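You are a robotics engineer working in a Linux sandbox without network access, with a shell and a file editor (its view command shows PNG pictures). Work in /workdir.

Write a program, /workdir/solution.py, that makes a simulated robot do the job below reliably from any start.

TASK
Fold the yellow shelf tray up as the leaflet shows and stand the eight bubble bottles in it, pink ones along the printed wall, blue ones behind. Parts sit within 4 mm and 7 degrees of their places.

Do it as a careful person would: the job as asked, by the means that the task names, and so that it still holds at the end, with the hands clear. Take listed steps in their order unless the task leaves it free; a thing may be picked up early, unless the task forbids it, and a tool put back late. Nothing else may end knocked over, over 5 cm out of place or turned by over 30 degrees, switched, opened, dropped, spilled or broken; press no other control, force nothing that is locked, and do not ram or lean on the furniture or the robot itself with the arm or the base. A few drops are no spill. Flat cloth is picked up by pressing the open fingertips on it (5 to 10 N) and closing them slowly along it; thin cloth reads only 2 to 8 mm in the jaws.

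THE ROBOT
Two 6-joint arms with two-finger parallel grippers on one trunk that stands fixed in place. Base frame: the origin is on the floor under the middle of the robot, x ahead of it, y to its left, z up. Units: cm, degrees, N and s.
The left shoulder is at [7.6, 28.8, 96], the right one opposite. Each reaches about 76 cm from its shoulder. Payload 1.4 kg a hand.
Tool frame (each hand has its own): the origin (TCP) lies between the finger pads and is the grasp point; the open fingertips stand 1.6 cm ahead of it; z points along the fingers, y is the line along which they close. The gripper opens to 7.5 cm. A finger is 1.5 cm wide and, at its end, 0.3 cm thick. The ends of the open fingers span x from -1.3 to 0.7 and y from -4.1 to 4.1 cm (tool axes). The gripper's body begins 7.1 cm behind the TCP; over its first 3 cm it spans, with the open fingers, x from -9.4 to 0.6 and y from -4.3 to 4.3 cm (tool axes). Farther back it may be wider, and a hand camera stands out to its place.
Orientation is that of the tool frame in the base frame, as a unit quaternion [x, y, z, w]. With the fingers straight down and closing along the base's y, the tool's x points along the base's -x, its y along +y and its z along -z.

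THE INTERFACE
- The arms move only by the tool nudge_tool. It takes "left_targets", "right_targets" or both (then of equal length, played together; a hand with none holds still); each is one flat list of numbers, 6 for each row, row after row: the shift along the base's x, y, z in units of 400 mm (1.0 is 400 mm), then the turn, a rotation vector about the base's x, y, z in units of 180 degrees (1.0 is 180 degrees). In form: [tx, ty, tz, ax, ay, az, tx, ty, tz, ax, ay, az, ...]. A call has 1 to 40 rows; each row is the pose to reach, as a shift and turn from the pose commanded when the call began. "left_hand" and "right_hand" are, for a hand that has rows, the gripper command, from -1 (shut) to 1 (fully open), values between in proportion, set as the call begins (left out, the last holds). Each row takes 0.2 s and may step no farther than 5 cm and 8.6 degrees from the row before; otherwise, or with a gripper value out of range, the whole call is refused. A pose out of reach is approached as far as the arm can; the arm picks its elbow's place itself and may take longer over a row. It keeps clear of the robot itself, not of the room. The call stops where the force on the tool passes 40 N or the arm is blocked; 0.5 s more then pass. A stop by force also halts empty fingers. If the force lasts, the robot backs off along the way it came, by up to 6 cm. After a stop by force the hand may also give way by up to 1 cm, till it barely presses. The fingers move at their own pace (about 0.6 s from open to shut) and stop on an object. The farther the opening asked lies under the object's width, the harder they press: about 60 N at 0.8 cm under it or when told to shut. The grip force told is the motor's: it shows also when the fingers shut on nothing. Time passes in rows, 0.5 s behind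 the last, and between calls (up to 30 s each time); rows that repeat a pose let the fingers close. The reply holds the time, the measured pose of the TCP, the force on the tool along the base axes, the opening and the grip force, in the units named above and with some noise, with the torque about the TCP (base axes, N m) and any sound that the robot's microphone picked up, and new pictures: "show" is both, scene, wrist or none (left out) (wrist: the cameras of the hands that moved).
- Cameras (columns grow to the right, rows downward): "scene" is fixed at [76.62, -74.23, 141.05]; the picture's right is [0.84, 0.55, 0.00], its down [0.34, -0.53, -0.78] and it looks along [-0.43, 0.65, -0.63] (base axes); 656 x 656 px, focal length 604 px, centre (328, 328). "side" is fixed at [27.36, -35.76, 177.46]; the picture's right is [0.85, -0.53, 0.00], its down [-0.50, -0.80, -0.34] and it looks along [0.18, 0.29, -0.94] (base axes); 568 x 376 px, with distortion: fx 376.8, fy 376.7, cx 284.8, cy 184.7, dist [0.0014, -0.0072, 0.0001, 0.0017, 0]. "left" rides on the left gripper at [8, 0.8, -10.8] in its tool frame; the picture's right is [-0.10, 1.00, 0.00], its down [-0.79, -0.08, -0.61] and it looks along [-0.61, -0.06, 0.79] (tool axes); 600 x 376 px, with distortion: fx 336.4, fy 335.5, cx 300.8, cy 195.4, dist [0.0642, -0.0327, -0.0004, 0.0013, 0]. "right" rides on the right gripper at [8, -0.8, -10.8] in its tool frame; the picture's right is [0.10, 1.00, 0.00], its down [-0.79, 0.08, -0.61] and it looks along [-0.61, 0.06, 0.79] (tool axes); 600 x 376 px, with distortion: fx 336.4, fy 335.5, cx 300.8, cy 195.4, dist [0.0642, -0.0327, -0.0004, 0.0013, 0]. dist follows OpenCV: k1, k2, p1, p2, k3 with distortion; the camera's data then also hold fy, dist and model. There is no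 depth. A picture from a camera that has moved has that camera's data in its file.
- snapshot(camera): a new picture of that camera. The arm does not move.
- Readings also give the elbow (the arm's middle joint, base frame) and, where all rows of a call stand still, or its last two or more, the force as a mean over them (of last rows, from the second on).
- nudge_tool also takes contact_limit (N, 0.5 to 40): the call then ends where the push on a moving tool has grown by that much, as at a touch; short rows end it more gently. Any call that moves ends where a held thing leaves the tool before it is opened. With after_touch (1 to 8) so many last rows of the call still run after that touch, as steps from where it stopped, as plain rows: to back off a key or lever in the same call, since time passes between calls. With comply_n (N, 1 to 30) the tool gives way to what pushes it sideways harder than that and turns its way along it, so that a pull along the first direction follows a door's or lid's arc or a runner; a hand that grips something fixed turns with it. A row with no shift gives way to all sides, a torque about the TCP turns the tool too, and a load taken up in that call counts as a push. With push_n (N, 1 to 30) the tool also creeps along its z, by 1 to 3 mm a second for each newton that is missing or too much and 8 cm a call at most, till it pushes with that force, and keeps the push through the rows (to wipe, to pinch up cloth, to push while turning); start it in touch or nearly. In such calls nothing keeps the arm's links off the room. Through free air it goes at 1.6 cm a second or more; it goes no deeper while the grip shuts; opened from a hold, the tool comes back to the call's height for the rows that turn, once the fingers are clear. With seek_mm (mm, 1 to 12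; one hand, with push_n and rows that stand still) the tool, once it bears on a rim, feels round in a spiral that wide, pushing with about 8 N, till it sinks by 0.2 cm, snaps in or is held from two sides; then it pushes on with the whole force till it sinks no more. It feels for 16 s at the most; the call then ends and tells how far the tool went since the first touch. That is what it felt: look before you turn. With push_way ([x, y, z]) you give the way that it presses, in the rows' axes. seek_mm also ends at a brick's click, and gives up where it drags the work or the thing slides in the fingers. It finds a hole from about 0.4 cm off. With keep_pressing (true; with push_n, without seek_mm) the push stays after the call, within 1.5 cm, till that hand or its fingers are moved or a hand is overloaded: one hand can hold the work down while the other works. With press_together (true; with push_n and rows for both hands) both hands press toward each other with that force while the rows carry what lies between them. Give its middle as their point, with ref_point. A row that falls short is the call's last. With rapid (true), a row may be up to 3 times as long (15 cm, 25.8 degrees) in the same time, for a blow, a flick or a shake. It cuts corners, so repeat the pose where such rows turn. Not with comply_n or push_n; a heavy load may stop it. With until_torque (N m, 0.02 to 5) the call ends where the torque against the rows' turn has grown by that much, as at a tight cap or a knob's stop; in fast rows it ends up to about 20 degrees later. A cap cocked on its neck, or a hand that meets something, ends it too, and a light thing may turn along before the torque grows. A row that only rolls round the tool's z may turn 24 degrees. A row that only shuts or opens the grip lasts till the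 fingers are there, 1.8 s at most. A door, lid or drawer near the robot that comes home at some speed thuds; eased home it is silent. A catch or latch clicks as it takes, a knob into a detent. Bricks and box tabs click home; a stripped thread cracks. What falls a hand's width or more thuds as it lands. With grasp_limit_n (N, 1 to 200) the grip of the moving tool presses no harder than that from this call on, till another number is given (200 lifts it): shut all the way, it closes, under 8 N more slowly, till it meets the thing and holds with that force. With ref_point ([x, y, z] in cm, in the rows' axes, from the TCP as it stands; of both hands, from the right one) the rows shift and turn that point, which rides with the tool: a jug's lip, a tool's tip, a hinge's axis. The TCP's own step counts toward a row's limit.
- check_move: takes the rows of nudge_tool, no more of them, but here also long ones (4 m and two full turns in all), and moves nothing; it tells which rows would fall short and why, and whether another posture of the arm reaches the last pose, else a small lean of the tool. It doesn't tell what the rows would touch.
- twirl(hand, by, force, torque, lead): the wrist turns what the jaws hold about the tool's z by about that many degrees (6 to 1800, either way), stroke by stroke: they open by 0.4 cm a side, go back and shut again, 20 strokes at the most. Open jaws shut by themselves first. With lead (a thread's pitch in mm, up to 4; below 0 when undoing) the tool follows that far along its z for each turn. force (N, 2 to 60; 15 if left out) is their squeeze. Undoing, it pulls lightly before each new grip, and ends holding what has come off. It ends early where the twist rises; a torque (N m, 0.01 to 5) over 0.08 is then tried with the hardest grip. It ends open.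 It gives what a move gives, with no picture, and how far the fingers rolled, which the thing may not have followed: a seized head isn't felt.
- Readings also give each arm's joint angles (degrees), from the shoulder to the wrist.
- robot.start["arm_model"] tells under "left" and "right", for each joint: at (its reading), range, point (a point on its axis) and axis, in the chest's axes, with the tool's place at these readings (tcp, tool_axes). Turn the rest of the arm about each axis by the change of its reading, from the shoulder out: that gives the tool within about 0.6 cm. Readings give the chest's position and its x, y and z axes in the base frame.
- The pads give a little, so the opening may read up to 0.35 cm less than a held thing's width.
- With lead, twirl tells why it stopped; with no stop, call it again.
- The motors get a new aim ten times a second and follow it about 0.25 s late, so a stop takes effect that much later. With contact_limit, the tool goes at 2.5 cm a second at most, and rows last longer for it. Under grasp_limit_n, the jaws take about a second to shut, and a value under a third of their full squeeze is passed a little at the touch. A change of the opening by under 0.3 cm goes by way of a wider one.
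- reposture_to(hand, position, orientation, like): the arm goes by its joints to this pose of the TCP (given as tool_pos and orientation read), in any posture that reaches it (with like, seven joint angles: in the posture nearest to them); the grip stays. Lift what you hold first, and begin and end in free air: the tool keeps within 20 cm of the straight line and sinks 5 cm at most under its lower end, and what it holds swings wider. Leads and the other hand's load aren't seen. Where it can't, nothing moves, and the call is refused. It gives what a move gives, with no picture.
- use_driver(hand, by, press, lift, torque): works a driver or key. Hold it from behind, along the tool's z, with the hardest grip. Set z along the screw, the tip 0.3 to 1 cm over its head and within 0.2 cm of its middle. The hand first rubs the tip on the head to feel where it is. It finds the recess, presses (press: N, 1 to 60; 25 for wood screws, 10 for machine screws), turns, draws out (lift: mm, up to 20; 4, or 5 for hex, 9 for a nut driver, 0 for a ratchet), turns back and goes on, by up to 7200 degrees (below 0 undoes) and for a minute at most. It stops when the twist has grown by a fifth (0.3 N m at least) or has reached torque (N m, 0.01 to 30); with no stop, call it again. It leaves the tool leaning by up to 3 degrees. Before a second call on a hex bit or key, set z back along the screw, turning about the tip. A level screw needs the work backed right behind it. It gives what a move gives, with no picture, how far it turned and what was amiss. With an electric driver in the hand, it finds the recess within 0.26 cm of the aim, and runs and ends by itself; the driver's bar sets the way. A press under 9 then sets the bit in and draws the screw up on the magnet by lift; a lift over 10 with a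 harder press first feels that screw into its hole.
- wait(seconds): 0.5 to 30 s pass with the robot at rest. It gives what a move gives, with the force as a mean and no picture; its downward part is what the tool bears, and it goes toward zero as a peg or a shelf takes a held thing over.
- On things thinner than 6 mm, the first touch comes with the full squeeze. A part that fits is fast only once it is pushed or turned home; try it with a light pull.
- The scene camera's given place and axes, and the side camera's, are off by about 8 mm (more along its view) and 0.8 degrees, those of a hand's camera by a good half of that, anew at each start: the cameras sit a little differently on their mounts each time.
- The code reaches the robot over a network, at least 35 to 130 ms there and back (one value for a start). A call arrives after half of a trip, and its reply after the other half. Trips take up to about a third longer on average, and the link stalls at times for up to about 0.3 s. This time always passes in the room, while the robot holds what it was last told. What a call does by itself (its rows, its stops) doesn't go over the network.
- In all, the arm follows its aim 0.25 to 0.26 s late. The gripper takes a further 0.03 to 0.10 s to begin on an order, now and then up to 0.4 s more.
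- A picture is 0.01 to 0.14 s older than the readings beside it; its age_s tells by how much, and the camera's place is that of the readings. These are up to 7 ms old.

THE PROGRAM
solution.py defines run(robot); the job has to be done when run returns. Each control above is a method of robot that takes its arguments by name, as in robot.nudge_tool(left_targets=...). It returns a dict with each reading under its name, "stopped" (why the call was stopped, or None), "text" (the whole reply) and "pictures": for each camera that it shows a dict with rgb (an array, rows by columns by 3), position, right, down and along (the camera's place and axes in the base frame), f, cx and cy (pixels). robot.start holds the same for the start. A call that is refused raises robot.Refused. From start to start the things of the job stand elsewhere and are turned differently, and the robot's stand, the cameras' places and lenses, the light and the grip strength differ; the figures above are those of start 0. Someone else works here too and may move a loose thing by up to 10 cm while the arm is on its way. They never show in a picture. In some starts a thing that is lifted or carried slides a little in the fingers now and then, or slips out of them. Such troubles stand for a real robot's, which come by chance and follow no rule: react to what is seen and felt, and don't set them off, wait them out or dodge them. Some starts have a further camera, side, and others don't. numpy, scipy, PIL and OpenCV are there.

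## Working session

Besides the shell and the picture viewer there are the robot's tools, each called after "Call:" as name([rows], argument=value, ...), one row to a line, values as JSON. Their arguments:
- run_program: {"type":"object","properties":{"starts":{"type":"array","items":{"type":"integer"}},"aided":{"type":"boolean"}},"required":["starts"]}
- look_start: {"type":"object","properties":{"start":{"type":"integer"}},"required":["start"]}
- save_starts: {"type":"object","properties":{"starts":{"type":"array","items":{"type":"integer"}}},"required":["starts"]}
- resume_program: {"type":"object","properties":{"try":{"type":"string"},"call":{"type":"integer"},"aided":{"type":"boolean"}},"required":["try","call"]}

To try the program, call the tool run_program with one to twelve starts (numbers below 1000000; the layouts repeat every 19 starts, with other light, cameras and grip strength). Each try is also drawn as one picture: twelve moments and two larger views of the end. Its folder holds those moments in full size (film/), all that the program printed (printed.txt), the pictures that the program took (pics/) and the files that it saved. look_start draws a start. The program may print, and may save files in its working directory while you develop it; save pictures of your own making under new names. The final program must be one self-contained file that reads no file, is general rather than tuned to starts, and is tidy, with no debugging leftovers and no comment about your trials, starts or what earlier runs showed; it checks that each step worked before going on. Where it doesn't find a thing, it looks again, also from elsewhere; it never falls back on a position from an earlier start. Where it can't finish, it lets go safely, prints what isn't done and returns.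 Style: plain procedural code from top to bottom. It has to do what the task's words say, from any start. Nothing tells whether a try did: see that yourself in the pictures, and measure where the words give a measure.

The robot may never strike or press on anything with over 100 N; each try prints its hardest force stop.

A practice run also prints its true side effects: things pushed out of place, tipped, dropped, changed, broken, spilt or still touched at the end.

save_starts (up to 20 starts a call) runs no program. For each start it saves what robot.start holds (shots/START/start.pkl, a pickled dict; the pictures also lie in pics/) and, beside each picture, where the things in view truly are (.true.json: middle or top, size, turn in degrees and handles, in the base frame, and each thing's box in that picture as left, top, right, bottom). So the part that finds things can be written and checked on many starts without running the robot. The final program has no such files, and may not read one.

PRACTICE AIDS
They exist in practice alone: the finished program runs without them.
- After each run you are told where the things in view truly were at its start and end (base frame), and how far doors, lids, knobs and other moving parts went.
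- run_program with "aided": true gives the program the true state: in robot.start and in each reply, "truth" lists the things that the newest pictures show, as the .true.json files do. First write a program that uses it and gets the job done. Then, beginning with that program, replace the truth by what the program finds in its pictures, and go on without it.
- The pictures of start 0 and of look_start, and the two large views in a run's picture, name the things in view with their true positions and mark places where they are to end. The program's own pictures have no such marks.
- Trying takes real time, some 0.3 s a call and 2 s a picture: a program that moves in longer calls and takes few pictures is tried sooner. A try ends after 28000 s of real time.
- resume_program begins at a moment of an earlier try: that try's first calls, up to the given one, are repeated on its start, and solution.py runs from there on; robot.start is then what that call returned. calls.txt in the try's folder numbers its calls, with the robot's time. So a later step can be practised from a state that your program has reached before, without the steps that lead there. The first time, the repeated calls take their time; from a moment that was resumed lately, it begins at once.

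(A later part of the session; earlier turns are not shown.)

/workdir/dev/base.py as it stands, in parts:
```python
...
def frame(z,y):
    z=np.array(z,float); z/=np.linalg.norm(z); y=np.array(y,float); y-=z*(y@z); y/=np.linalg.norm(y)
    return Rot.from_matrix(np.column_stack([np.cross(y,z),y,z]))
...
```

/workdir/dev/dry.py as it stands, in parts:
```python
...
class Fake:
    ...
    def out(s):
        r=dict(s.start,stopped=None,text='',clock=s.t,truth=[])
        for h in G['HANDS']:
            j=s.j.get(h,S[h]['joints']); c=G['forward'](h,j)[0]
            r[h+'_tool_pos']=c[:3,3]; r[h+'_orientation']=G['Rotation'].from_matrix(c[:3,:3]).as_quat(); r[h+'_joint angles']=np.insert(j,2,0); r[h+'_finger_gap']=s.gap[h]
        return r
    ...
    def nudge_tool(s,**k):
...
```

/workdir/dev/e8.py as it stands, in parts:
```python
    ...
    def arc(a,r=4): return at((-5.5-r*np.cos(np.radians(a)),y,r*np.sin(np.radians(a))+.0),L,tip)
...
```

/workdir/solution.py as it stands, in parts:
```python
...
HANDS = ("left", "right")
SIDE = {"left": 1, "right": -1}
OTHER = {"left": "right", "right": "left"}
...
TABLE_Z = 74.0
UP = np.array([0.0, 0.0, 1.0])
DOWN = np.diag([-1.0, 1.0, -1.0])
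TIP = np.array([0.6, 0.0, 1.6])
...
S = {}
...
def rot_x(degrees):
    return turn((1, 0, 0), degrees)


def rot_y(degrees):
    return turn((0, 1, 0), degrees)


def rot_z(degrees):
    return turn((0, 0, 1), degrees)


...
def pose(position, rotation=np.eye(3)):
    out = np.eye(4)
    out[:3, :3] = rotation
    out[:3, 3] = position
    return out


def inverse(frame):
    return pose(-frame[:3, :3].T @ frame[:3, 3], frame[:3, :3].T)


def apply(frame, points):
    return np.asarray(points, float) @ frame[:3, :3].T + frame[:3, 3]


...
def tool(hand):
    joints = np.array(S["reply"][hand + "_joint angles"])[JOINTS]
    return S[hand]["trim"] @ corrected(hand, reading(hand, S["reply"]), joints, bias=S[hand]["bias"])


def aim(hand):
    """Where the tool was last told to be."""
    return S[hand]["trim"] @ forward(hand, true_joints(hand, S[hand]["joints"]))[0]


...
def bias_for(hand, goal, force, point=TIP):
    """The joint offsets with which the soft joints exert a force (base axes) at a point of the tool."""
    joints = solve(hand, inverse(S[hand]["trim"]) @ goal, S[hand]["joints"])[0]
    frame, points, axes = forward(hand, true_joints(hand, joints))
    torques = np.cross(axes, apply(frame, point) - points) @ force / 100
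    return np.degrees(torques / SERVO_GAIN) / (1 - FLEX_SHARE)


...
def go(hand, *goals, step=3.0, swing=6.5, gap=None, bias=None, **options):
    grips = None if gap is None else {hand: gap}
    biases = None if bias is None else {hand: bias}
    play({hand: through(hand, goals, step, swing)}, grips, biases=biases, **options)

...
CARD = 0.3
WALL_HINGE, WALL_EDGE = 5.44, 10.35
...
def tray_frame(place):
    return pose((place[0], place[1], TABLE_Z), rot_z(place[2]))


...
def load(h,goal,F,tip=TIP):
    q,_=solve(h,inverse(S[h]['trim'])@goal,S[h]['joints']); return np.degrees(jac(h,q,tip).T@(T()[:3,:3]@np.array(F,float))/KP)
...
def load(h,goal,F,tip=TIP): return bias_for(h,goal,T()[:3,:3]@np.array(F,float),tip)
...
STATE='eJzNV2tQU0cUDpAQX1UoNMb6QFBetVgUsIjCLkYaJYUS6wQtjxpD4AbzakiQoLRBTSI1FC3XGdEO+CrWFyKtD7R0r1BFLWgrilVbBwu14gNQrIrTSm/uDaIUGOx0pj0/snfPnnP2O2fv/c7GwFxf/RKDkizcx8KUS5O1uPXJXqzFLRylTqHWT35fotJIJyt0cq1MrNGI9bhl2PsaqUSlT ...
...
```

Call:
resume_program(try="048_start12", call=52, aided=true)

```text
start 12: the program ran to its end; ended at 144 s after 28 calls; force stops 0; side effects: none; picture: runs/052_start12/film.png
truly, at the start (base frame, cm): yellow shelf tray middle [41.3, 5.9, 74.1], turned -96.0 degrees; small bubble bottle middle [30.9, 36.8, 79.9], turned -14.0 degrees; small bubble bottle middle [32.9, -22.4, 79.9], turned -9.0 degrees; small bubble bottle middle [32.3, 43.9, 79.9], turned 5.0 degrees; small bubble bottle middle [36.4, -37.4, 79.9], turned 78.0 degrees; small bubble bottle middle [43.8, -26.0, 79.9], turned 88.0 degrees; small bubble bottle middle [38.5, 32.4, 79.9], turned 24.0 degrees; small bubble bottle middle [57.7, -31.5, 79.9], turned -5.0 degrees; small bubble bottle middle [56.7, 45.2, 79.9],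 turned 160.0 degrees; yellow shelf tray left front ear middle [35.0, 19.3, 74.1], turned to -0.0 degrees (shut 90.0, open 0.0); yellow shelf tray right front ear middle [32.2, -5.7, 74.1], turned to 0.0 degrees (shut 90.0, open 0.0); yellow shelf tray right inner wall middle [39.2, -12.5, 74.1], turned to -0.0 degrees (shut 90.0, open 0.0); yellow shelf tray right wall top middle [39.5, -9.8, 74.1], turned to -0.0 degrees (shut 90.0, open 0.0); yellow shelf tray left outer wall middle [42.8, 18.9, 74.1], turned to 0.0 degrees (shut 90.0, open 0.0); yellow shelf tray left wall top middle [43.1, 21.6, 74.1], turned to -0.0 degrees (shut 90.0, open 0.0); yellow shelf tray right outer wall middle [39.8, -7.0, 74.1], turned to 0.0 degrees (shut 90.0, open 0.0)
truly, at the end (base frame, cm): yellow shelf tray middle [41.6, 6.5, 74.1], turned -99.0 degrees; small bubble bottle middle [30.9, 36.8, 79.9], turned -14.0 degrees; small bubble bottle middle [32.9, -22.4, 79.9], turned -9.0 degrees; small bubble bottle middle [32.3, 43.9, 79.9], turned 5.0 degrees; small bubble bottle middle [36.4, -37.4, 79.9], turned 78.0 degrees; small bubble bottle middle [43.8, -26.0, 79.9], turned 88.0 degrees; small bubble bottle middle [38.5, 32.4, 79.9], turned 24.0 degrees; small bubble bottle middle [57.7, -31.5, 79.9], turned -5.0 degrees; small bubble bottle middle [56.7, 45.2, 79.9], turned 160.0 degrees; yellow shelf tray back wall middle [47.4, 5.5, 76.6], turned to 81.4 degrees (shut 90.0, open 0.0); yellow shelf tray right back ear middle [45.4, -6.9, 76.4], turned to -1.2 degrees (shut 90.0, open 0.0); yellow shelf tray right outer wall middle [39.6, -6.4, 74.2], turned to 0.1 degrees (shut 90.0, open 0.0); yellow shelf tray right wall top middle [39.1, -9.1, 74.2], turned to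 -0.0 degrees (shut 90.0, open 0.0); yellow shelf tray front wall middle [33.8, 7.7, 74.2], turned to 0.0 degrees (shut 90.0, open 0.0); yellow shelf tray left back ear middle [49.4, 17.9, 76.4], turned to -1.2 degrees (shut 90.0, open 0.0); yellow shelf tray right inner wall middle [38.7, -11.8, 74.2], turned to -0.0 degrees (shut 90.0, open 0.0)
truly, parts that move: yellow shelf tray left front ear turns from 90 (shut) to 0 (open) degrees: -0 at the start, -0 to -0 on the way, 0 at the end; yellow shelf tray right front ear turns from 90 (shut) to 0 (open) degrees: 0 at the start, 0 to 0.1 on the way, 0.1 at the end; yellow shelf tray right inner wall turns from 90 (shut) to 0 (open) degrees: -0 at the start, -0 to -0 on the way, -0 at the end; yellow shelf tray right wall top turns from 90 (shut) to 0 (open) degrees: -0 at the start, -0 to -0 on the way, -0 at the end; yellow shelf tray left outer wall turns from 90 (shut) to 0 (open) degrees: 0 at the start, 0 to 0 on the way, 0 at the end; yellow shelf tray left wall top turns from 90 (shut) to 0 (open) degrees: -0 at the start, -0 to -0 on the way, -0 at the end; yellow shelf tray right outer wall turns from 90 (shut) to 0 (open) degrees: 0 at the start, 0 to 0.1 on the way, 0.1 at the end; yellow shelf tray right back ear turns from 90 (shut) to 0 (open) degrees: 0 at the start, -3.7 to 0 on the way, -1.2 at the end
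 touch:9.4/2/7.18/6,4[10.23 -2.73 -0.1 ]
 20:15.3/3/7.22/7,-0[10.14 -2.67  0.43] ([41.2, 6.0, 74.1], -97.0, 0)
 30:22.4/4/7.22/10,-1[ 9.95 -2.66  1.05] ([41.2, 6.0, 74.1], -97.0, 0)
 40:33.3/3/7.22/5,-3[ 9.55 -2.72  1.82] ([41.2, 6.0, 74.1], -97.0, 0)
 50:39.0/5/7.25/12,-1[ 9.17 -2.72  2.26] ([41.2, 6.0, 74.1], -97.0, 0)
 60:46.8/4/7.25/11,2[ 8.72 -2.74  2.7 ] ([41.2, 6.0, 74.1], -97.0, 0)
 70:64.0/4/7.22/9,3[ 7.62 -2.58  3.14] ([41.2, 6.0, 74.1], -97.0, 0)
 80:87.2/3/7.22/8,2[ 5.78 -2.37  2.91] ([41.2, 6.0, 74.1], -97.0, 0)
 90:104.0/3/7.22/8,3[ 4.88 -2.38  2.85] ([41.2, 6.0, 74.1], -97.0, 0)
 wait:107.8/3/7.22/7,1 back:60.5/0/7.18/0,-0checkpoint swept call 66
 pinch:81.3/1/1.22/2,1[ 5.54 -2.21  2.29] ([41.2, 6.0, 74.1], -97.0, 0)
 100:99.3/57/0.22/-0,11[ 4.92 -2.16  2.33] ([41.1, 6.0, 74.1], -98.0, 0)
 110:108.6/57/0.22/-1,13[ 4.59 -2.21  2.24] ([41.1, 6.0, 74.1], -98.0, 0)
 120:118.5/58/0.22/-4,15[ 4.18 -2.11  2.11] ([41.2, 6.1, 74.1], -98.0, 0)
 130:129.0/58/0.22/-4,15[ 4.   -2.21  1.91] ([41.2, 6.2, 74.1], -98.0, 0)
 138:137.2/58/0.22/-1,12[ 3.76 -2.22  1.74] ([41.3, 6.3, 74.1], -98.0, 0)
 w:137.4/58/0.22/-1,10 b:83.1/58/0.22/-2,2 rest:81.4/0/3.0/-0,-1checkpoint bent call 80
```

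```bash
cd /workdir; cat > src/c_moves.py <<'E'


# ---------------------------------------------------------------- moves in the tray's frame

def tray():
    return tray_frame(S["place"])


def lean(heading, tilt, side=0.0, roll=0.0):
    """Fingers down, then tipped sideways and toward a heading."""
    return rot_z(heading) @ rot_y(-tilt) @ rot_x(side) @ DOWN @ rot_z(roll)


def at(place, axes, point=TIP):
    """The tool's pose that brings one of its points to a place of the tray's frame."""
    return tray() @ pose(np.array(place, float) - axes @ point, axes)


def where(hand, point=TIP):
    return apply(inverse(tray()) @ tool(hand), point)


def jaw_gap(hand):
    return S["reply"][hand + "_finger_gap"]


def jaw_force(hand):
    return S["reply"][hand + "_grasp_force"]


def wait(seconds):
    S["reply"] = S["robot"].wait(seconds=seconds)


def push(hand, place, axes, point=TIP, force=(0, 0, 0), hold=1, step=0.4, **options):
    """Move a point of the tool to a place, leaning on it with a force."""
    goal = at(place, axes, point)
    bias = bias_for(hand, goal, tray()[:3, :3] @ np.array(force, float), point)
    go(hand, goal, bias=bias, hold=hold, step=step, **options)


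def press(hand, axes, point, force, **options):
    """Lean with a force on whatever a point of the tool touches."""
    push(hand, where(hand, point), axes, point, force, **options)


def rise(hand, height, **options):
    go(hand, pose(height * UP) @ aim(hand), **options)


def rest_pose(hand):
    return pose((27, 36 * SIDE[hand], 97), lean(0, 15))


def travel(hand, goal, level=9.0, **options):
    """Go to a pose by way of a level above the table."""
    start = aim(hand)
    stops = [pose(max(0.0, TABLE_Z + level - end[2, 3]) * UP) @ end for end in (start, goal)]
    go(hand, *stops, goal, step=4.0, swing=8.0, **options)


def hold_floor(hand, place, axes, force=(0, 0, -16)):
    travel(hand, at((*place, 1.4), axes), gap=0, grasp_limit_n=200)
    push(hand, (*place, CARD), axes, force=(0, 0, -9))
    press(hand, axes, TIP, force)
E
cat > src/d_fold.py <<'E'


# ---------------------------------------------------------------- long walls

WALL_HEIGHT = WALL_EDGE - WALL_HINGE


def on_wall(sx, y, angle, height=WALL_HEIGHT):
    angle = np.radians(angle)
    return np.array([sx * (WALL_HINGE + height * np.cos(angle)), y, CARD / 2 + height * np.sin(angle)])


def astride(hand, sx, roll, tilt=28):
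    """Jaws across a long wall, leaning to the hand's own side and rolled outward."""
    return rot_y(roll * sx) @ lean(-90 * SIDE[hand], tilt)


def fingertip(hand, sx, gap):
    """The tip of the finger on the side sx of a hand astride a long wall."""
    return TIP + [0, sx * SIDE[hand] * gap / 2, 0]


def touch_wall_edge(hand, sx, y):
    axes, outer = astride(hand, sx, 5), fingertip(hand, sx, 7.2)
    travel(hand, at((sx * 11, y, 0.7), axes, outer), level=3, gap=7.2, hold=1)
    push(hand, (sx * 11, y, 0), axes, outer, (0, 0, -3))
    push(hand, where(hand, outer) - [sx * 0.6, 0, 0], axes, outer, (-sx * 4, 0, -2))
    note('touch', hand)


def prise_wall(hand, sx, y, rolls, seconds):
    """One finger pins the floor while the other lifts the wall's edge, to give the crease a first set."""
    touch_wall_edge(hand, sx, y)
    inner, force = fingertip(hand, -sx, 7.2), (-sx * 8, 0, -19)
    push(hand, [*where(hand, inner)[:2], 0.2], astride(hand, sx, 2), inner, (-sx * 4, 0, -13), swing=1)
    press(hand, astride(hand, sx, 1), inner, force)
    press(hand, astride(hand, sx, 0), inner, force, gap=0, grasp_limit_n=12, hold=6)
    note('grip', hand)
    for index, roll in enumerate(rolls):
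        inner = fingertip(hand, -sx, jaw_gap(hand))
        press(hand, astride(hand, sx, roll), inner, force, swing=1.2, gap=0, grasp_limit_n=12.3 - 0.3 * (index % 2))
        note(roll, hand)
        if jaw_gap(hand) < 5.5:
            break
    else:
        wait(seconds)
    held = jaw_gap(hand) > 5.5 and jaw_force(hand) > 2
    note('held', hand)
    place = where(hand, inner)
    push(hand, place, astride(hand, sx, 0.5), inner, (-sx * 4, 0, -19), swing=1.5)
    push(hand, place, astride(hand, sx, 2), inner, (0, 0, -5), swing=2, gap=7.5)
    rise(hand, 1, hold=1)
    note('rest', hand, True)
    return held


def sweep_wall(hand, sx, y):
    """Carry the edge of a wall that stands clear of the table up its arc."""
    touch_wall_edge(hand, sx, y)
    outer = fingertip(hand, sx, 7.2)
    for angle in range(20, 91, 10):
        place = on_wall(sx, y, angle) - (0.75 + angle / 72) * UP
        push(hand, place, astride(hand, sx, min(6, (90 - angle) / 7)), outer, (-sx * 6, 0, 1), step=0.3)
        note(angle, hand)
        if sx * where(hand, outer)[0] < WALL_HINGE + 0.6:
            break
    wait(4)
    push(hand, on_wall(sx, y, 90, 2.2), astride(hand, sx, 0), step=0.8)
    note('swept', hand, True)


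def pinch_wall(hand, sx, y, angle=90):
    place, axes = on_wall(sx, y, angle, 2.2), astride(hand, sx, 90 - angle)
    push(hand, place, axes, force=(0, 0, -1), gap=0, grasp_limit_n=30, hold=7)
    push(hand, place, axes, force=(0, 0, -4), gap=0, grasp_limit_n=200)
    note('pinch', hand)


def overbend_wall(hand, sx, y):
    for angle in (105, 120, 130, 138):
        push(hand, on_wall(sx, y, angle, 2.2), astride(hand, sx, 90 - angle), force=(0, 0, -8), swing=3)
        note(angle, hand)
    wait(8)
    push(hand, on_wall(sx, y, 82, 2.2), astride(hand, sx, 8), force=(0, 0, -3), swing=5)
    go(hand, aim(hand), gap=3, hold=2)
    rise(hand, 6)
    note('bent', hand, True)


def raise_wall(hand, sx):
    holder, y = OTHER[hand], 5.5 * SIDE[hand]
    hold_floor(holder, (0, SIDE[hand]), lean(0, 7 + 8 * sx, 25 * SIDE[hand]), (3 * sx, 0, -16))
    look()
    prise_wall(hand, sx, y, (-3, -6), 4)
    look()
    prise_wall(hand, sx, y, (-4, -8, -11, -14, -17), 6)
    look()
    sweep_wall(hand, sx, y)
    pinch_wall(hand, sx, y)
    travel(holder, at((0, 12 * SIDE[holder], 14), lean(0, 15, 25 * SIDE[hand])))
    overbend_wall(hand, sx, y)
    S["angles"]["wall", sx] = 82
    look()
E
cat > dev/x_dev.py <<'E'

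import pickle, base64, zlib
np.set_printoptions(suppress=True,precision=2,linewidth=200)
class Counting:
    def __init__(s,r,n=0): s.r=r; s.n=n; s.start=r.start; s.Refused=r.Refused
    def __getattr__(s,k):
        f=getattr(s.r,k)
        def g(*a,**kw):
            s.n+=1; out=f(*a,**kw)
            if out.get('stopped'): print('\n  STOP call',s.n,out['stopped'])
            if 'out of reach' in out['text']: print('\n  SHORT call',s.n,[l for l in out['text'].split('\n') if 'out of reach' in l])
            if 'heard' in out['text']: print('\n  SOUND call',s.n,[l for l in out['text'].split('\n') if 'heard' in l])
            return out
        return g
def checkpoint(name):
    d={k:v for k,v in S.items() if k not in('robot','reply')}; d['n']=S['robot'].n
    pickle.dump(d,open(f'ck_{name}.pkl','wb')); print('\ncheckpoint',name,'call',d['n'])
def restore(robot):
    S.update(pickle.loads(zlib.decompress(base64.b64decode(STATE)))); S['robot']=Counting(robot,S['n']); S['reply']=robot.start
    for h in HANDS: S[h].setdefault('bias',np.zeros(6))
def truth(r=None):
    r=r or S['reply']; o={}
    for t in r.get('truth',[]):
        if 'yellow' in t['name']:
            n=''.join(w[0] for w in t['name'].split()[3:])
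            o[n or 'T']=t['now'] if n else (t['centre'],t['yaw'],t['tilt'])
    return o
KEYS={'fw':('wall',-1),'bw':('wall',1),'lfe':('ear',-1,1),'rfe':('ear',-1,-1),'lbe':('ear',1,1),'rbe':('ear',1,-1),'low':('outer',1),'row':('outer',-1),'lwt':('top',1),'rwt':('top',-1),'liw':('inner',1),'riw':('inner',-1)}
LAST={}
def Ft(h): return np.array(S['reply'][h+'_force'])@tray()[:3,:3]
def note(tag,h,end=False,tip=None):
    t=truth(); ch=' '.join(f'{k}={v}' for k,v in t.items() if (LAST.get(k)!=v if k=='T' else abs(v-LAST.get(k,0))>.9)); LAST.update({k:v for k,v in t.items() if f'{k}=' in ch})
    print(f' [{tag} {ch} g{jaw_gap(h)}/{jaw_force(h):.0f} F'+','.join(f'{v:.0f}' for v in Ft(h))+(f' {where(h,tip)}' if tip is not None else '')+']',end='\n' if end else '')
def scene(h='left',show='scene'):
    S['reply']=S['robot'].nudge_tool(**{h+'_targets':[0.]*6},show=show)
def look():
    t=truth()
    if 'T' not in t: scene(); t=truth()
    if 'T' in t: S['place']=np.array([*t['T'][0][:2],t['T'][1]+90])
    for k,v in t.items():
        if k!='T': S['angles'][KEYS[k]]=v
def guard(f):
    def run(robot):
        try: f(robot)
        except Trouble as e: print('TROUBLE',e)
    return run
E
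cat > mk.sh <<'E'
#!/bin/bash
# mk.sh experiment [checkpoint]
cat src/*.py dev/x_dev.py > solution.py
if [ -n "$2" ]; then python3 -c "
import base64,zlib,sys; print('STATE='+repr(base64.b64encode(zlib.compress(open('$2','rb').read())).decode()))" >> solution.py; fi
cat $1 >> solution.py
E
cat > dev/off.py <<'E'
import pickle,glob
for f in sorted(glob.glob('/workdir/src/*.py'))+['/workdir/dev/x_dev.py']: exec(open(f).read())
S.update(pickle.load(open('/workdir/runs/005_start12/ck_survey.pkl','rb')))
E
cat > dev/e25.py <<'E'
@guard
def run(robot):
    restore(robot); scene()
    raise_wall('right',-1); checkpoint('fw')
    raise_wall('right',1); checkpoint('walls')
E
./mk.sh dev/e25.py runs/005_start12/ck_survey.pkl; python3 dev/dry.py v | tail -3; python3 -c "
exec(open('dev/off.py').read()); print(astride('right',1,0)@fingertip('right',1,7.2), astride('left',1,0)@fingertip('left',1,7.2))"
```

```text
 [touch  g7.2/0 F-1,-1,-0] [20  g7.2/0 F-1,-1,-0] [30  g7.2/0 F-1,-1,-0] [40  g7.2/0 F-1,-1,-0] [50  g7.2/0 F-1,-1,-0] [60  g7.2/0 F-1,-1,-0] [70  g7.2/0 F-1,-1,-0] [80  g7.2/0 F-1,-1,-0] [90  g7.2/0 F-1,-1,-0] [swept  g7.2/0 F-1,-1,-0]
 [pinch  g0.0/0 F-1,-1,-0] [105  g0.0/0 F-1,-1,-0] [120  g0.0/0 F-1,-1,-0] [130  g0.0/0 F-1,-1,-0]TROUBLE the right arm cannot reach [38.3  1.4 76.9]

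[ 3.6   0.22 -1.69] [ 3.6  -0.22 -1.69]
```

```bash
cd /workdir; python3 - <<'E'
s=open('src/d_fold.py').read()
s=s.replace("astride(hand, sx, 90 - angle)","astride(hand, sx, 90 - angle, 35)").replace("astride(hand, sx, 8)","astride(hand, sx, 8, 35)").replace("on_wall(sx, y, 90, 2.2), astride(hand, sx, 0)","on_wall(sx, y, 90, 2.2), astride(hand, sx, 0, 35)")
open('src/d_fold.py','w').write(s)
E
./mk.sh dev/e25.py runs/005_start12/ck_survey.pkl; python3 dev/dry.py v | tail -3
```

```text
checkpoint walls call 122
```

Call:
resume_program(try="005_start12", call=19, aided=true)

```text
start 12: the program ran to its end; ended at 198 s after 91 calls; force stops 0; side effects: none; picture: runs/053_start12/film.png
truly, at the start (base frame, cm): yellow shelf tray middle [41.3, 5.9, 74.1], turned -96.0 degrees; small bubble bottle middle [30.9, 36.8, 79.9], turned -14.0 degrees; small bubble bottle middle [32.9, -22.4, 79.9], turned -9.0 degrees; small bubble bottle middle [32.3, 43.9, 79.9], turned 5.0 degrees; small bubble bottle middle [36.4, -37.4, 79.9], turned 78.0 degrees; small bubble bottle middle [43.8, -26.0, 79.9], turned 88.0 degrees; small bubble bottle middle [38.5, 32.4, 79.9], turned 24.0 degrees; small bubble bottle middle [57.7, -31.5, 79.9], turned -5.0 degrees; small bubble bottle middle [56.7, 45.2, 79.9], turned 160.0 degrees; yellow shelf tray left front ear middle [35.0, 19.3, 74.1], turned to -0.0 degrees (shut 90.0, open 0.0); yellow shelf tray right front ear middle [32.2, -5.7, 74.1], turned to 0.0 degrees (shut 90.0, open 0.0); yellow shelf tray right inner wall middle [39.2, -12.5, 74.1], turned to -0.0 degrees (shut 90.0, open 0.0); yellow shelf tray right wall top middle [39.5, -9.8, 74.1], turned to -0.0 degrees (shut 90.0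, open 0.0); yellow shelf tray left outer wall middle [42.8, 18.9, 74.1], turned to 0.0 degrees (shut 90.0, open 0.0); yellow shelf tray left wall top middle [43.1, 21.6, 74.1], turned to -0.0 degrees (shut 90.0, open 0.0); yellow shelf tray right outer wall middle [39.8, -7.0, 74.1], turned to 0.0 degrees (shut 90.0, open 0.0)
truly, at the end (base frame, cm): yellow shelf tray middle [41.7, 6.9, 74.1], turned -96.0 degrees; small bubble bottle middle [30.9, 36.8, 79.9], turned -14.0 degrees; small bubble bottle middle [32.9, -22.4, 79.9], turned -9.0 degrees; small bubble bottle middle [32.3, 43.9, 79.9], turned 5.0 degrees; small bubble bottle middle [36.4, -37.4, 79.9], turned 78.0 degrees; small bubble bottle middle [43.8, -26.0, 79.9], turned 88.0 degrees; small bubble bottle middle [38.5, 32.4, 79.9], turned 24.0 degrees; small bubble bottle middle [57.7, -31.5, 79.9], turned -5.0 degrees; small bubble bottle middle [56.7, 45.2, 79.9], turned 160.0 degrees; yellow shelf tray right back ear middle [48.1, -6.4, 74.2], turned to 0.2 degrees (shut 90.0, open 0.0); yellow shelf tray back wall middle [49.6, 6.1, 74.2], turned to 0.1 degrees (shut 90.0, open 0.0); yellow shelf tray right outer wall middle [40.4, -6.1, 74.2], turned to 0.1 degrees (shut 90.0, open 0.0); yellow shelf tray right wall top middle [40.1, -8.8, 74.2], turned to -0.0 degrees (shut 90.0, open 0.0); yellow shelf tray left outer wall middle [43.0, 19.8, 74.2], turned to 0.1 degrees (shut 90.0, open 0.0); yellow shelf tray right inner wall middle [39.8, -11.5, 74.2], turned to -0.0 degrees (shut 90.0, open 0.0); yellow shelf tray left wall top middle [43.3, 22.6, 74.2], turned to -0.0 degrees (shut 90.0, open 0.0)
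truly, parts that move: yellow shelf tray left front ear turns from 90 (shut) to 0 (open) degrees: -0 at the start, -0 to -0 on the way, 0 at the end; yellow shelf tray right front ear turns from 90 (shut) to 0 (open) degrees: 0 at the start, 0 to 0.2 on the way, 0.2 at the end; yellow shelf tray right inner wall turns from 90 (shut) to 0 (open) degrees: -0 at the start, -0 to -0 on the way, -0 at the end; yellow shelf tray right wall top turns from 90 (shut) to 0 (open) degrees: -0 at the start, -0 to -0 on the way, -0 at the end; yellow shelf tray left outer wall turns from 90 (shut) to 0 (open) degrees: 0 at the start, 0 to 0.6 on the way, 0.1 at the end; yellow shelf tray left wall top turns from 90 (shut) to 0 (open) degrees: -0 at the start, -0 to -0 on the way, -0 at the end; yellow shelf tray right outer wall turns from 90 (shut) to 0 (open) degrees: 0 at the start, 0 to 0.1 on the way, 0.1 at the end; yellow shelf tray left inner wall turns from 90 (shut) to 0 (open) degrees: -0 at the start, -0 to -0 on the way, -0 at the end
 [touch T=([41.3, 5.9, 74.1], -96.0, 0) g7.22/1 F-3,0,3] [grip fw=1.8 g7.1/12 F-10,2,16] [-3 fw=6.0 g7.07/11 F-10,1,16] [-6 fw=10.0 g7.07/10 F-11,1,16] [held  g7.07/10 F-10,1,18] [rest fw=1.3 g7.47/0 F0,1,-1]
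 [touch  g7.33/2 F-4,-0,0] [grip fw=3.1 g7.1/11 F-9,1,17] [-4 fw=7.8 g7.1/10 F-11,2,15] [-8 fw=13.1 g7.07/7 F-12,1,16] [-11 fw=0.5 g5.25/0 F-7,2,11] [held  g5.25/0 F-7,2,11] [rest T=([41.2, 6.0, 74.1], -97.0, 0) g7.51/0 F-1,0,-1]
 [touch  g7.22/0 F-2,0,3] [20 fw=5.3 g7.25/3 F-5,-2,-3] [30 T=([41.3, 6.0, 74.1], -96.0, 0) fw=2.2 g7.22/0 F0,1,-1] [40  g7.22/0 F0,0,-2] [50  g7.22/0 F-0,1,-1] [swept  g7.22/0 F1,1,-1]
 [pinch  g0.0/44 F-0,-0,0] [105 T=([41.2, 6.2, 74.1], -96.0, 0) g0.0/45 F-2,-2,1] [120  g0.0/44 F-3,-1,0] [130 T=([41.1, 6.2, 74.1], -96.0, 0) g0.0/44 F-2,-1,2] [138  g0.0/44 F-2,-2,4] [bent  g3.0/0 F1,0,-1]

checkpoint fw call 67
 [touch  g7.18/0 F2,0,-0] [grip  g4.7/3 F5,2,15] [-3  g2.66/4 F5,1,15] [held  g2.66/4 F5,1,15] [rest  g7.47/0 F2,2,-0]
 [touch T=([41.2, 6.3, 74.1], -96.0, 0) g7.07/0 F4,-2,1] [grip  g4.59/2 F6,3,16] [-4  g2.04/0 F6,1,16] [held  g2.04/0 F6,1,16] [rest  g7.47/0 F0,-1,-1]
 [touch  g7.07/0 F6,-4,2] [20  g7.1/0 F-2,-1,1] [30  g7.1/0 F3,2,-2] [40  g7.1/0 F4,2,-1] [50  g7.1/0 F3,1,-1] [swept  g7.1/0 F3,1,-0]
 [pinch T=([41.3, 6.3, 74.1], -96.0, 0) g0.0/45 F-2,-1,1] [105 T=([41.4, 6.5, 74.1], -96.0, 0) g0.0/45 F3,0,-1] [120  g0.0/45 F-1,-2,6] [130 T=([41.7, 6.9, 74.1], -96.0, 0) g0.0/44 F-0,-0,6] [138  g0.0/44 F0,-0,7] [bent  g3.0/0 F1,0,-1]

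checkpoint walls call 110
```

```bash
cd /workdir; cat > dev/e26.py <<'E'
def th(key): return truth().get(key)
def touch(h,sx,y,tilt,Fz=5,b=5):
    R,O=astride(h,sx,b,tilt),fingertip(h,sx,7.2)
    travel(h,at((sx*11,y,.8),R,O),level=3,gap=7.2,hold=1,grasp_limit_n=200)
    push(h,(sx*11,y,-.1),R,O,(0,0,-Fz)); print(' down',where(h,O),Ft(h).round(0),end='')
    push(h,where(h,O)-[sx*.7,0,0],R,O,(-sx*6,0,-Fz+1)); print(' in',where(h,O),Ft(h).round(0),jaw_force(h))
def trial(h,sx,y,key,tilt=26,t=8,P=19,under=.45,rolls=(-3,-6,-8,-10,-12,-14,-17)):
    touch(h,sx,y,tilt); R=lambda b: astride(h,sx,b,tilt); I=fingertip(h,-sx,7.2); F=(-sx*t,0,-P)
    push(h,[*where(h,I)[:2],.2],R(2),I,(-sx*4,0,-13),swing=1); press(h,R(1),I,F)
    ask=jaw_gap(h)-under
    press(h,R(0),I,F,gap=ask,hold=2); print(f'  t{t} tilt{tilt} grip {th(key)}/{jaw_gap(h)}/{jaw_force(h):.0f}',end='')
    for b in rolls:
        I=fingertip(h,-sx,jaw_gap(h))
        if jaw_force(h)<10 and jaw_gap(h)-ask<.12: ask-=.31
        press(h,R(b),I,F,swing=1.2,gap=ask); print(f' {b}:{th(key)}/{jaw_gap(h)}/{jaw_force(h):.0f}',end='')
        if th(key)<2: break
    place=where(h,I)
    push(h,place,R(.5),I,(-sx*4,0,-19),swing=3); push(h,place,R(2),I,(0,0,-5),swing=2,gap=7.5); rise(h,1,hold=1); look(); print(' rest',th(key),S['place'])
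@guard
def run(robot):
    restore(robot); scene(); h='right'
    for sx,key in ((-1,'fw'),(1,'bw')):
        hold_floor('left',(0,-1),lean(0,7+8*sx,-25),(3*sx,0,-16)); look()
        for t,tilt in ((8,26),(11,26),(11,36)):
            if th(key) is None or th(key)<3: trial(h,sx,-5.5,key,tilt,t)
        rise('left',3); rise(h,6)
E
./mk.sh dev/e26.py runs/005_start12/ck_survey.pkl
```

```text
(no output)
```

Call:
resume_program(try="005_start12", call=19, aided=true)

```text
start 12: the program ran to its end; ended at 142 s after 76 calls; force stops 0; side effects: none; picture: runs/054_start12/film.png
truly, at the start (base frame, cm): yellow shelf tray middle [41.3, 5.9, 74.1], turned -96.0 degrees; small bubble bottle middle [30.9, 36.8, 79.9], turned -14.0 degrees; small bubble bottle middle [32.9, -22.4, 79.9], turned -9.0 degrees; small bubble bottle middle [32.3, 43.9, 79.9], turned 5.0 degrees; small bubble bottle middle [36.4, -37.4, 79.9], turned 78.0 degrees; small bubble bottle middle [43.8, -26.0, 79.9], turned 88.0 degrees; small bubble bottle middle [38.5, 32.4, 79.9], turned 24.0 degrees; small bubble bottle middle [57.7, -31.5, 79.9], turned -5.0 degrees; small bubble bottle middle [56.7, 45.2, 79.9], turned 160.0 degrees; yellow shelf tray left front ear middle [35.0, 19.3, 74.1], turned to -0.0 degrees (shut 90.0, open 0.0); yellow shelf tray right front ear middle [32.2, -5.7, 74.1], turned to 0.0 degrees (shut 90.0, open 0.0); yellow shelf tray right inner wall middle [39.2, -12.5, 74.1], turned to -0.0 degrees (shut 90.0, open 0.0); yellow shelf tray right wall top middle [39.5, -9.8, 74.1], turned to -0.0 degrees (shut 90.0, open 0.0); yellow shelf tray left outer wall middle [42.8, 18.9, 74.1], turned to 0.0 degrees (shut 90.0, open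 0.0); yellow shelf tray left wall top middle [43.1, 21.6, 74.1], turned to -0.0 degrees (shut 90.0, open 0.0); yellow shelf tray right outer wall middle [39.8, -7.0, 74.1], turned to 0.0 degrees (shut 90.0, open 0.0)
truly, at the end (base frame, cm): yellow shelf tray middle [41.4, 6.0, 74.1], turned -96.0 degrees; small bubble bottle middle [30.9, 36.8, 79.9], turned -14.0 degrees; small bubble bottle middle [32.9, -22.4, 79.9], turned -9.0 degrees; small bubble bottle middle [32.3, 43.9, 79.9], turned 5.0 degrees; small bubble bottle middle [36.4, -37.4, 79.9], turned 78.0 degrees; small bubble bottle middle [43.8, -26.0, 79.9], turned 88.0 degrees; small bubble bottle middle [38.5, 32.4, 79.9], turned 24.0 degrees; small bubble bottle middle [57.7, -31.5, 79.9], turned -5.0 degrees; small bubble bottle middle [56.7, 45.2, 79.9], turned 160.0 degrees; yellow shelf tray front wall middle [33.5, 6.8, 74.4], turned to 5.1 degrees (shut 90.0, open 0.0); yellow shelf tray back wall middle [49.2, 5.1, 74.3], turned to 4.1 degrees (shut 90.0, open 0.0); yellow shelf tray right back ear middle [47.7, -7.4, 74.3], turned to 0.3 degrees (shut 90.0, open 0.0); yellow shelf tray right outer wall middle [39.9, -7.0, 74.2], turned to 0.1 degrees (shut 90.0, open 0.0); yellow shelf tray right wall top middle [39.6, -9.7, 74.2], turned to -0.0 degrees (shut 90.0, open 0.0); yellow shelf tray left outer wall middle [42.8, 18.9, 74.2], turned to 0.3 degrees (shut 90.0, open 0.0); yellow shelf tray right front ear middle [32.3, -5.7, 74.4], turned to 0.2 degrees (shut 90.0, open 0.0)
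truly, parts that move: yellow shelf tray left front ear turns from 90 (shut) to 0 (open) degrees: -0 at the start, -0 to -0 on the way, 0 at the end; yellow shelf tray right front ear turns from 90 (shut) to 0 (open) degrees: 0 at the start, 0 to 0.3 on the way, 0.2 at the end; yellow shelf tray right inner wall turns from 90 (shut) to 0 (open) degrees: -0 at the start, -0 to -0 on the way, -0 at the end; yellow shelf tray right wall top turns from 90 (shut) to 0 (open) degrees: -0 at the start, -0 to -0 on the way, -0 at the end; yellow shelf tray left outer wall turns from 90 (shut) to 0 (open) degrees: 0 at the start, 0 to 0.4 on the way, 0.3 at the end; yellow shelf tray left wall top turns from 90 (shut) to 0 (open) degrees: -0 at the start, -0 to -0 on the way, -0 at the end; yellow shelf tray right outer wall turns from 90 (shut) to 0 (open) degrees: 0 at the start, 0 to 0.1 on the way, 0.1 at the end; yellow shelf tray left inner wall turns from 90 (shut) to 0 (open) degrees: -0 at the start, -0 to -0 on the way, -0 at the end
 down [-11.38  -6.16  -0.11] [-1. -3.  9.] in [-10.92  -6.42  -0.16] [-5.  1.  8.] 2.5
  t8 tilt26 grip 1.7/6.77/5 -3:5.7/6.66/11 -6:9.4/6.66/11 -8:12.2/6.62/9 -10:0.1/6.36/0 rest 0.0 [41.3  5.9 -6. ]
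 down [-11.34  -6.11  -0.12] [ 1. -2. 12.] in [-10.45  -6.42  -0.15] [-5. -0.  7.] 1.2
  t11 tilt26 grip 1.5/6.99/13 -3:5.5/6.99/12 -6:9.5/6.96/10 -8:12.4/6.96/9 -10:14.9/6.92/8 -12:17.6/6.88/7 -14:20.5/6.85/5 -17:24.6/6.81/2 rest 5.0 [41.5  5.9 -5. ]
 down [ 9.8  -4.22  0.8 ] [-1. -4. 15.] in [ 7.18 -5.26  0.63] [ 8. -8.  8.] 0.2
  t8 tilt26 grip 0.0/6.7/0 -3:0.0/6.33/0 rest 0.0 [41.5  6.  -5. ]
 down [ 9.68 -4.4   0.77] [-1. -3. 13.] in [ 6.77 -5.68  0.33] [ 4. -8.  7.] 0.1
  t11 tilt26 grip 0.0/6.77/3 -3:0.0/6.44/0 rest 0.1 [41.5  6.  -5. ]
 down [10.61 -5.89 -0.09] [-2. -2.  5.] in [10.48 -5.9  -0.03] [8. 1. 4.] 2.9
  t11 tilt36 grip 1.3/6.99/13 -3:5.9/6.99/12 -6:9.8/6.96/12 -8:12.1/6.96/10 -10:14.9/6.92/9 -12:17.6/6.88/8 -14:19.9/6.88/5 -17:4.7/6.62/0 rest 4.1 [41.3  6.  -6. ]
```

```bash
cd /workdir; python3 - <<'E'
s=open('src/d_fold.py').read()
a=s.index("def astride"); 
s=s[:a]+'''def astride(hand, sx, roll):
    """Jaws across a long wall, leaning to the hand's own side and rolled outward."""
    return rot_y(roll * sx) @ lean(-90 * SIDE[hand], 35)


def fingertip(hand, sx, gap):
    """The tip of the finger on the side sx of a hand astride a long wall."""
    return TIP + [0, sx * SIDE[hand] * gap / 2, 0]


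def touch_wall_edge(hand, sx, y):
    axes, outer = astride(hand, sx, 5), fingertip(hand, sx, 7.2)
    travel(hand, at((sx * 11, y, 0.8), axes, outer), level=3, gap=7.2, hold=1, grasp_limit_n=200)
    push(hand, (sx * 11, y, -0.1), axes, outer, (0, 0, -3))
    note('down', hand, tip=outer)
    push(hand, where(hand, outer) - [sx * 0.7, 0, 0], axes, outer, (-sx * 6, 0, -3))
    note('touch', hand, tip=outer)


def prise_wall(hand, sx, y):
    """One finger pins the floor while the other lifts the wall's edge, to give the crease a first set."""
    touch_wall_edge(hand, sx, y)
    inner, force = fingertip(hand, -sx, 7.2), (-sx * 11, 0, -19)
    push(hand, [*where(hand, inner)[:2], 0.2], astride(hand, sx, 2.5), inner, (-sx * 8, 0, -14), swing=1)
    asked = jaw_gap(hand) - 0.45
    press(hand, astride(hand, sx, 2), inner, force, gap=asked, hold=2)
    note('grip', hand)
    for roll in (-2, -6, -9, -12, -14):
        if jaw_force(hand) < 9 and jaw_gap(hand) > 6.2:
            asked -= 0.31
        inner = fingertip(hand, -sx, jaw_gap(hand))
        press(hand, astride(hand, sx, roll), inner, force, swing=1.2, gap=asked)
        note(roll, hand)
        if jaw_force(hand) < 1.5:
            break
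    else:
        wait(6)
    held = jaw_force(hand) > 1.5
    note('held', hand)
    place = where(hand, inner)
    push(hand, place, astride(hand, sx, -4), inner, (-sx * 4, 0, -19), swing=2)
    push(hand, place, astride(hand, sx, 2), inner, (0, 0, -5), swing=2, gap=7.5)
    rise(hand, 1, hold=1)
    note('rest', hand, True)
    return held


def sweep_wall(hand, sx, y):
    """Carry the edge of a wall that stands clear of the table up its arc."""
    touch_wall_edge(hand, sx, y)
    outer = fingertip(hand, sx, 7.2)
    for angle in range(20, 91, 10):
        place = on_wall(sx, y, angle) - (0.75 + angle / 72) * UP
        push(hand, place, astride(hand, sx, min(6, (90 - angle) / 7)), outer, (-sx * 6, 0, 1), step=0.3)
        note(angle, hand)
        if sx * where(hand, outer)[0] < WALL_HINGE + 0.6:
            break
    wait(4)
    push(hand, on_wall(sx, y, 90, 2.2), astride(hand, sx, 0), step=0.8)
    note('swept', hand, True)


def pinch_wall(hand, sx, y, angle=90):
    place, axes = on_wall(sx, y, angle, 2.2), astride(hand, sx, 90 - angle)
    push(hand, place, axes, force=(0, 0, -1), gap=0, grasp_limit_n=30, hold=7)
    push(hand, place, axes, force=(0, 0, -4), gap=0, grasp_limit_n=200)
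    note('pinch', hand)


def overbend_wall(hand, sx, y):
    for angle in (105, 120, 130, 138):
        push(hand, on_wall(sx, y, angle, 2.2), astride(hand, sx, 90 - angle), force=(0, 0, -8), swing=3)
        note(angle, hand)
    wait(8)
    push(hand, on_wall(sx, y, 82, 2.2), astride(hand, sx, 8), force=(0, 0, -3), swing=5)
    go(hand, aim(hand), gap=3, hold=2)
    rise(hand, 6)
    note('bent', hand, True)


def raise_wall(hand, sx):
    holder, y = OTHER[hand], 5.5 * SIDE[hand]
    hold_floor(holder, (0, 0), lean(0, 7 + 8 * sx, 25 * SIDE[hand]), (3 * sx, 0, -16))
    for _ in range(4):
        look()
        if prise_wall(hand, sx, y):
            break
    look()
    sweep_wall(hand, sx, y)
    pinch_wall(hand, sx, y)
    travel(holder, at((0, 12 * SIDE[holder], 14), lean(0, 15, 25 * SIDE[hand])))
    overbend_wall(hand, sx, y)
    S["angles"]["wall", sx] = 82
    look()
'''
open('src/d_fold.py','w').write(s)
E
./mk.sh dev/e25.py runs/005_start12/ck_survey.pkl; python3 dev/dry.py
```

```text
dry ok 143 s
```

Call:
resume_program(try="005_start12", call=19, aided=true)

```text
start 12: the program ran to its end; ended at 146 s after 70 calls; force stops 0; side effects: shelf tray front is still touched; picture: runs/055_start12/film.png
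truly, at the start (base frame, cm): yellow shelf tray middle [41.3, 5.9, 74.1], turned -96.0 degrees; small bubble bottle middle [30.9, 36.8, 79.9], turned -14.0 degrees; small bubble bottle middle [32.9, -22.4, 79.9], turned -9.0 degrees; small bubble bottle middle [32.3, 43.9, 79.9], turned 5.0 degrees; small bubble bottle middle [36.4, -37.4, 79.9], turned 78.0 degrees; small bubble bottle middle [43.8, -26.0, 79.9], turned 88.0 degrees; small bubble bottle middle [38.5, 32.4, 79.9], turned 24.0 degrees; small bubble bottle middle [57.7, -31.5, 79.9], turned -5.0 degrees; small bubble bottle middle [56.7, 45.2, 79.9], turned 160.0 degrees; yellow shelf tray left front ear middle [35.0, 19.3, 74.1], turned to -0.0 degrees (shut 90.0, open 0.0); yellow shelf tray right front ear middle [32.2, -5.7, 74.1], turned to 0.0 degrees (shut 90.0, open 0.0); yellow shelf tray right inner wall middle [39.2, -12.5, 74.1], turned to -0.0 degrees (shut 90.0, open 0.0); yellow shelf tray right wall top middle [39.5, -9.8, 74.1], turned to -0.0 degrees (shut 90.0, open 0.0); yellow shelf tray left outer wall middle [42.8, 18.9, 74.1], turned to 0.0 degrees (shut 90.0, open 0.0); yellow shelf tray left wall top middle [43.1, 21.6, 74.1], turned to -0.0 degrees (shut 90.0, open 0.0); yellow shelf tray right outer wall middle [39.8, -7.0, 74.1], turned to 0.0 degrees (shut 90.0, open 0.0)
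truly, at the end (base frame, cm): yellow shelf tray middle [42.8, 6.1, 74.1], turned -91.0 degrees; small bubble bottle middle [30.9, 36.8, 79.9], turned -14.0 degrees; small bubble bottle middle [32.9, -22.4, 79.9], turned -9.0 degrees; small bubble bottle middle [32.3, 43.9, 79.9], turned 5.0 degrees; small bubble bottle middle [36.4, -37.4, 79.9], turned 78.0 degrees; small bubble bottle middle [43.8, -26.0, 79.9], turned 88.0 degrees; small bubble bottle middle [38.5, 32.4, 79.9], turned 24.0 degrees; small bubble bottle middle [57.7, -31.5, 79.9], turned -5.0 degrees; small bubble bottle middle [56.7, 45.2, 79.9], turned 160.0 degrees; yellow shelf tray right front ear middle [38.5, -6.4, 76.0], turned to 0.1 degrees (shut 90.0, open 0.0); yellow shelf tray front wall middle [38.9, 6.1, 76.1], turned to 128.6 degrees (shut 90.0, open 0.0); yellow shelf tray right outer wall middle [42.5, -6.9, 74.2], turned to 0.3 degrees (shut 90.0, open 0.0); yellow shelf tray right wall top middle [42.4, -9.7, 74.2], turned to -0.0 degrees (shut 90.0, open 0.0); yellow shelf tray right inner wall middle [42.4, -12.5, 74.2], turned to -0.0 degrees (shut 90.0, open 0.0); yellow shelf tray right back ear middle [50.3, -6.7, 74.2], turned to 0.1 degrees (shut 90.0, open 0.0); yellow shelf tray back wall middle [50.7, 5.9, 74.2], turned to 0.3 degrees (shut 90.0, open 0.0)
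truly, parts that move: yellow shelf tray left front ear turns from 90 (shut) to 0 (open) degrees: -0 at the start, -0 to 0.1 on the way, 0.1 at the end; yellow shelf tray right front ear turns from 90 (shut) to 0 (open) degrees: 0 at the start, 0 to 0.2 on the way, 0.1 at the end; yellow shelf tray right inner wall turns from 90 (shut) to 0 (open) degrees: -0 at the start, -0 to -0 on the way, -0 at the end; yellow shelf tray right wall top turns from 90 (shut) to 0 (open) degrees: -0 at the start, -0 to -0 on the way, -0 at the end; yellow shelf tray left outer wall turns from 90 (shut) to 0 (open) degrees: 0 at the start, 0 to 1.1 on the way, 0.9 at the end; yellow shelf tray left wall top turns from 90 (shut) to 0 (open) degrees: -0 at the start, -0 to -0 on the way, -0 at the end; yellow shelf tray right outer wall turns from 90 (shut) to 0 (open) degrees: 0 at the start, 0 to 0.4 on the way, 0.3 at the end; yellow shelf tray left inner wall turns from 90 (shut) to 0 (open) degrees: -0 at the start, -0 to -0 on the way, -0 at the end
 [down T=([41.3, 5.9, 74.1], -96.0, 0) g7.18/0 F-1,-4,11 [-11.37  -6.06  -0.19]] [touch  g7.25/3 F-5,-2,8 [-10.98  -6.3   -0.22]] [grip  g6.73/2 F-11,4,13] [-2 T=([41.5, 5.9, 74.1], -95.0, 0) fw=4.1 g6.59/8 F-13,2,14] [-6 T=([41.6, 5.9, 74.1], -95.0, 0) fw=9.6 g6.4/13 F-13,2,15] [-9 T=([41.7, 5.9, 74.1], -94.0, 0) fw=12.3 g6.36/12 F-14,1,18] [-12 fw=0.0 g6.1/0 F-10,-0,16] [held  g6.1/0 F-10,-0,16] [rest  g7.51/0 F1,0,-2]
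 [down  g7.22/0 F-1,-2,5 [-11.42  -5.91  -0.15]] [touch  g7.25/2 F-5,-2,7 [-10.63  -6.21  -0.23]] [grip low=1.0 g6.73/0 F-12,2,15] [-2 T=([41.8, 5.9, 74.1], -93.0, 0) fw=4.5 g6.7/14 F-12,2,15] [-6 T=([41.9, 5.9, 74.1], -93.0, 0) fw=9.4 g6.66/12 F-14,1,16] [-9 T=([42.0, 5.9, 74.1], -93.0, 0) fw=0.0 g6.33/0 F-10,-0,16] [held  g6.33/0 F-10,-0,16] [rest  g7.51/0 F1,2,-0]
 [down  g7.22/0 F-3,-4,8 [-11.32  -5.99  -0.17]] [touch  g7.25/2 F-5,1,2 [-10.41  -6.28  -0.21]] [grip T=([42.0, 5.9, 74.1], -92.0, 0) g6.73/2 F-11,3,15] [-2 fw=5.1 g6.66/12 F-13,3,17] [-6 T=([42.1, 5.9, 74.1], -92.0, 0) fw=9.2 g6.62/11 F-14,1,18] [-9 fw=0.0 g6.36/0 F-8,1,13] [held  g6.36/0 F-8,1,13] [rest  g7.51/0 F-1,-0,-1]
 [down  g7.22/0 F1,-3,6 [-11.39  -5.98  -0.15]] [touch  g7.25/2 F-5,-0,2 [-10.39  -6.33  -0.21]] [grip T=([42.1, 5.9, 74.1], -91.0, 0) g6.81/5 F-12,2,16] [-2 fw=5.0 g6.66/15 F-13,3,17] [-6 fw=9.9 g6.66/13 F-15,1,18] [-9 T=([42.2, 5.9, 74.1], -91.0, 0) fw=13.1 g6.62/11 F-15,2,17] [-12 T=([42.3, 5.9, 74.1], -91.0, 0) fw=17.4 g6.59/9 F-15,2,18] [-14 fw=20.5 g6.55/8 F-15,1,17] [held T=([42.3, 5.9, 74.1], -90.0, 0) g6.55/8 F-14,1,18] [rest fw=7.2 g7.47/0 F1,-0,-2]
 [down  g7.18/0 F0,-1,5 [-11.37  -5.96  -0.16]] [touch  g7.22/3 F-5,-1,4 [-10.41  -6.32  -0.23]] [20 fw=12.1 g7.25/3 F-6,-2,-2] [30 fw=18.6 g7.25/4 F-7,-2,-4] [40 T=([42.4, 5.9, 74.1], -90.0, 0) fw=24.8 g7.25/4 F-7,-1,-4] [50 T=([42.5, 5.9, 74.1], -89.0, 0) fw=31.2 g7.25/4 F-9,-2,-3] [60 fw=43.8 g7.25/4 F-11,-4,0] [70 fw=51.0 g7.25/4 F-11,-5,3] [80 fw=85.0 g7.22/2 F-8,-4,1] [swept fw=48.6 g7.18/0 F2,0,-1]
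 [pinch T=([42.3, 5.9, 74.1], -90.0, 0) fw=89.3 g0.26/19 F-1,-1,7] [105 T=([42.8, 6.1, 74.1], -91.0, 0) fw=103.0 g0.26/19 F-1,-0,10] [120 fw=118.1 g0.26/19 F-2,-1,10] [130 fw=128.6 g0.26/18 F0,-1,11]TROUBLE the right arm cannot reach [39.5 -0.  77. ]
```

```bash
cd /workdir; cat > dev/e27.py <<'E'
def th(key): return truth().get(key)
def trial(h,sx,y,key,tilt=35,t=11,P=19,under=.45,gap=7.2,b0=5,land=(2,1,0),Fz=3,rolls=(-3,-6,-8,-10)):
    R=lambda b: rot_y(b*sx)@lean(-90*SIDE[h],tilt); O=fingertip(h,sx,gap); I=fingertip(h,-sx,gap); F=(-sx*t,0,-P)
    travel(h,at((sx*11,y,.8),R(b0),O),level=1.5,gap=gap,hold=1,grasp_limit_n=200)
    push(h,(sx*11,y,-.1),R(b0),O,(0,0,-Fz))
    push(h,where(h,O)-[sx*.7,0,0],R(b0),O,(-sx*6,0,-Fz)); p0=where(h,O); out=f'{th(key)} X{p0[0]:.2f} z{p0[2]:.2f} |'
    def rec(b):
        p=where(h,fingertip(h,sx,jaw_gap(h))); return f' {b}:{th(key)}/h{10*(4.91*np.sin(np.radians(th(key)))-p[2]+p0[2]):.1f}/y{10*(p[1]-p0[1]):.0f}/{jaw_force(h):.0f}'
    push(h,[*where(h,I)[:2],.2],R(land[0]),I,(-sx*t*.6,0,-13),swing=1); out+=rec('L')
    press(h,R(land[1]),I,F); out+=rec('P')
    ask=jaw_gap(h)-under
    press(h,R(land[2]),I,F,gap=ask,hold=2); out+=rec('G')
    for b in rolls:
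        I=fingertip(h,-sx,jaw_gap(h)); press(h,R(b),I,F,swing=1.2,gap=ask); out+=rec(b)
        if th(key)<2: break
    push(h,where(h,I),R(b),I,(0,0,-12),gap=7.5); rise(h,1,hold=1); look(); print(out)
@guard
def run(robot):
    restore(robot); scene(); h='right'; sx=-1; key='fw'
    hold_floor('left',(0,0),lean(0,7+8*sx,-25),(6*sx,0,-17)); look()
    for k in 2*[dict(),dict(t=6,under=.31),dict(tilt=26),dict(tilt=44),dict(gap=5.6,b0=6,land=(3,2,1),rolls=(-4,-8,-11,-13)),dict(P=12,t=7,under=.31)]:
        print(k); trial(h,sx,-5.5,key,**k)
    print(S['place'])
E
./mk.sh dev/e27.py runs/005_start12/ck_survey.pkl
```

```text
(no output)
```

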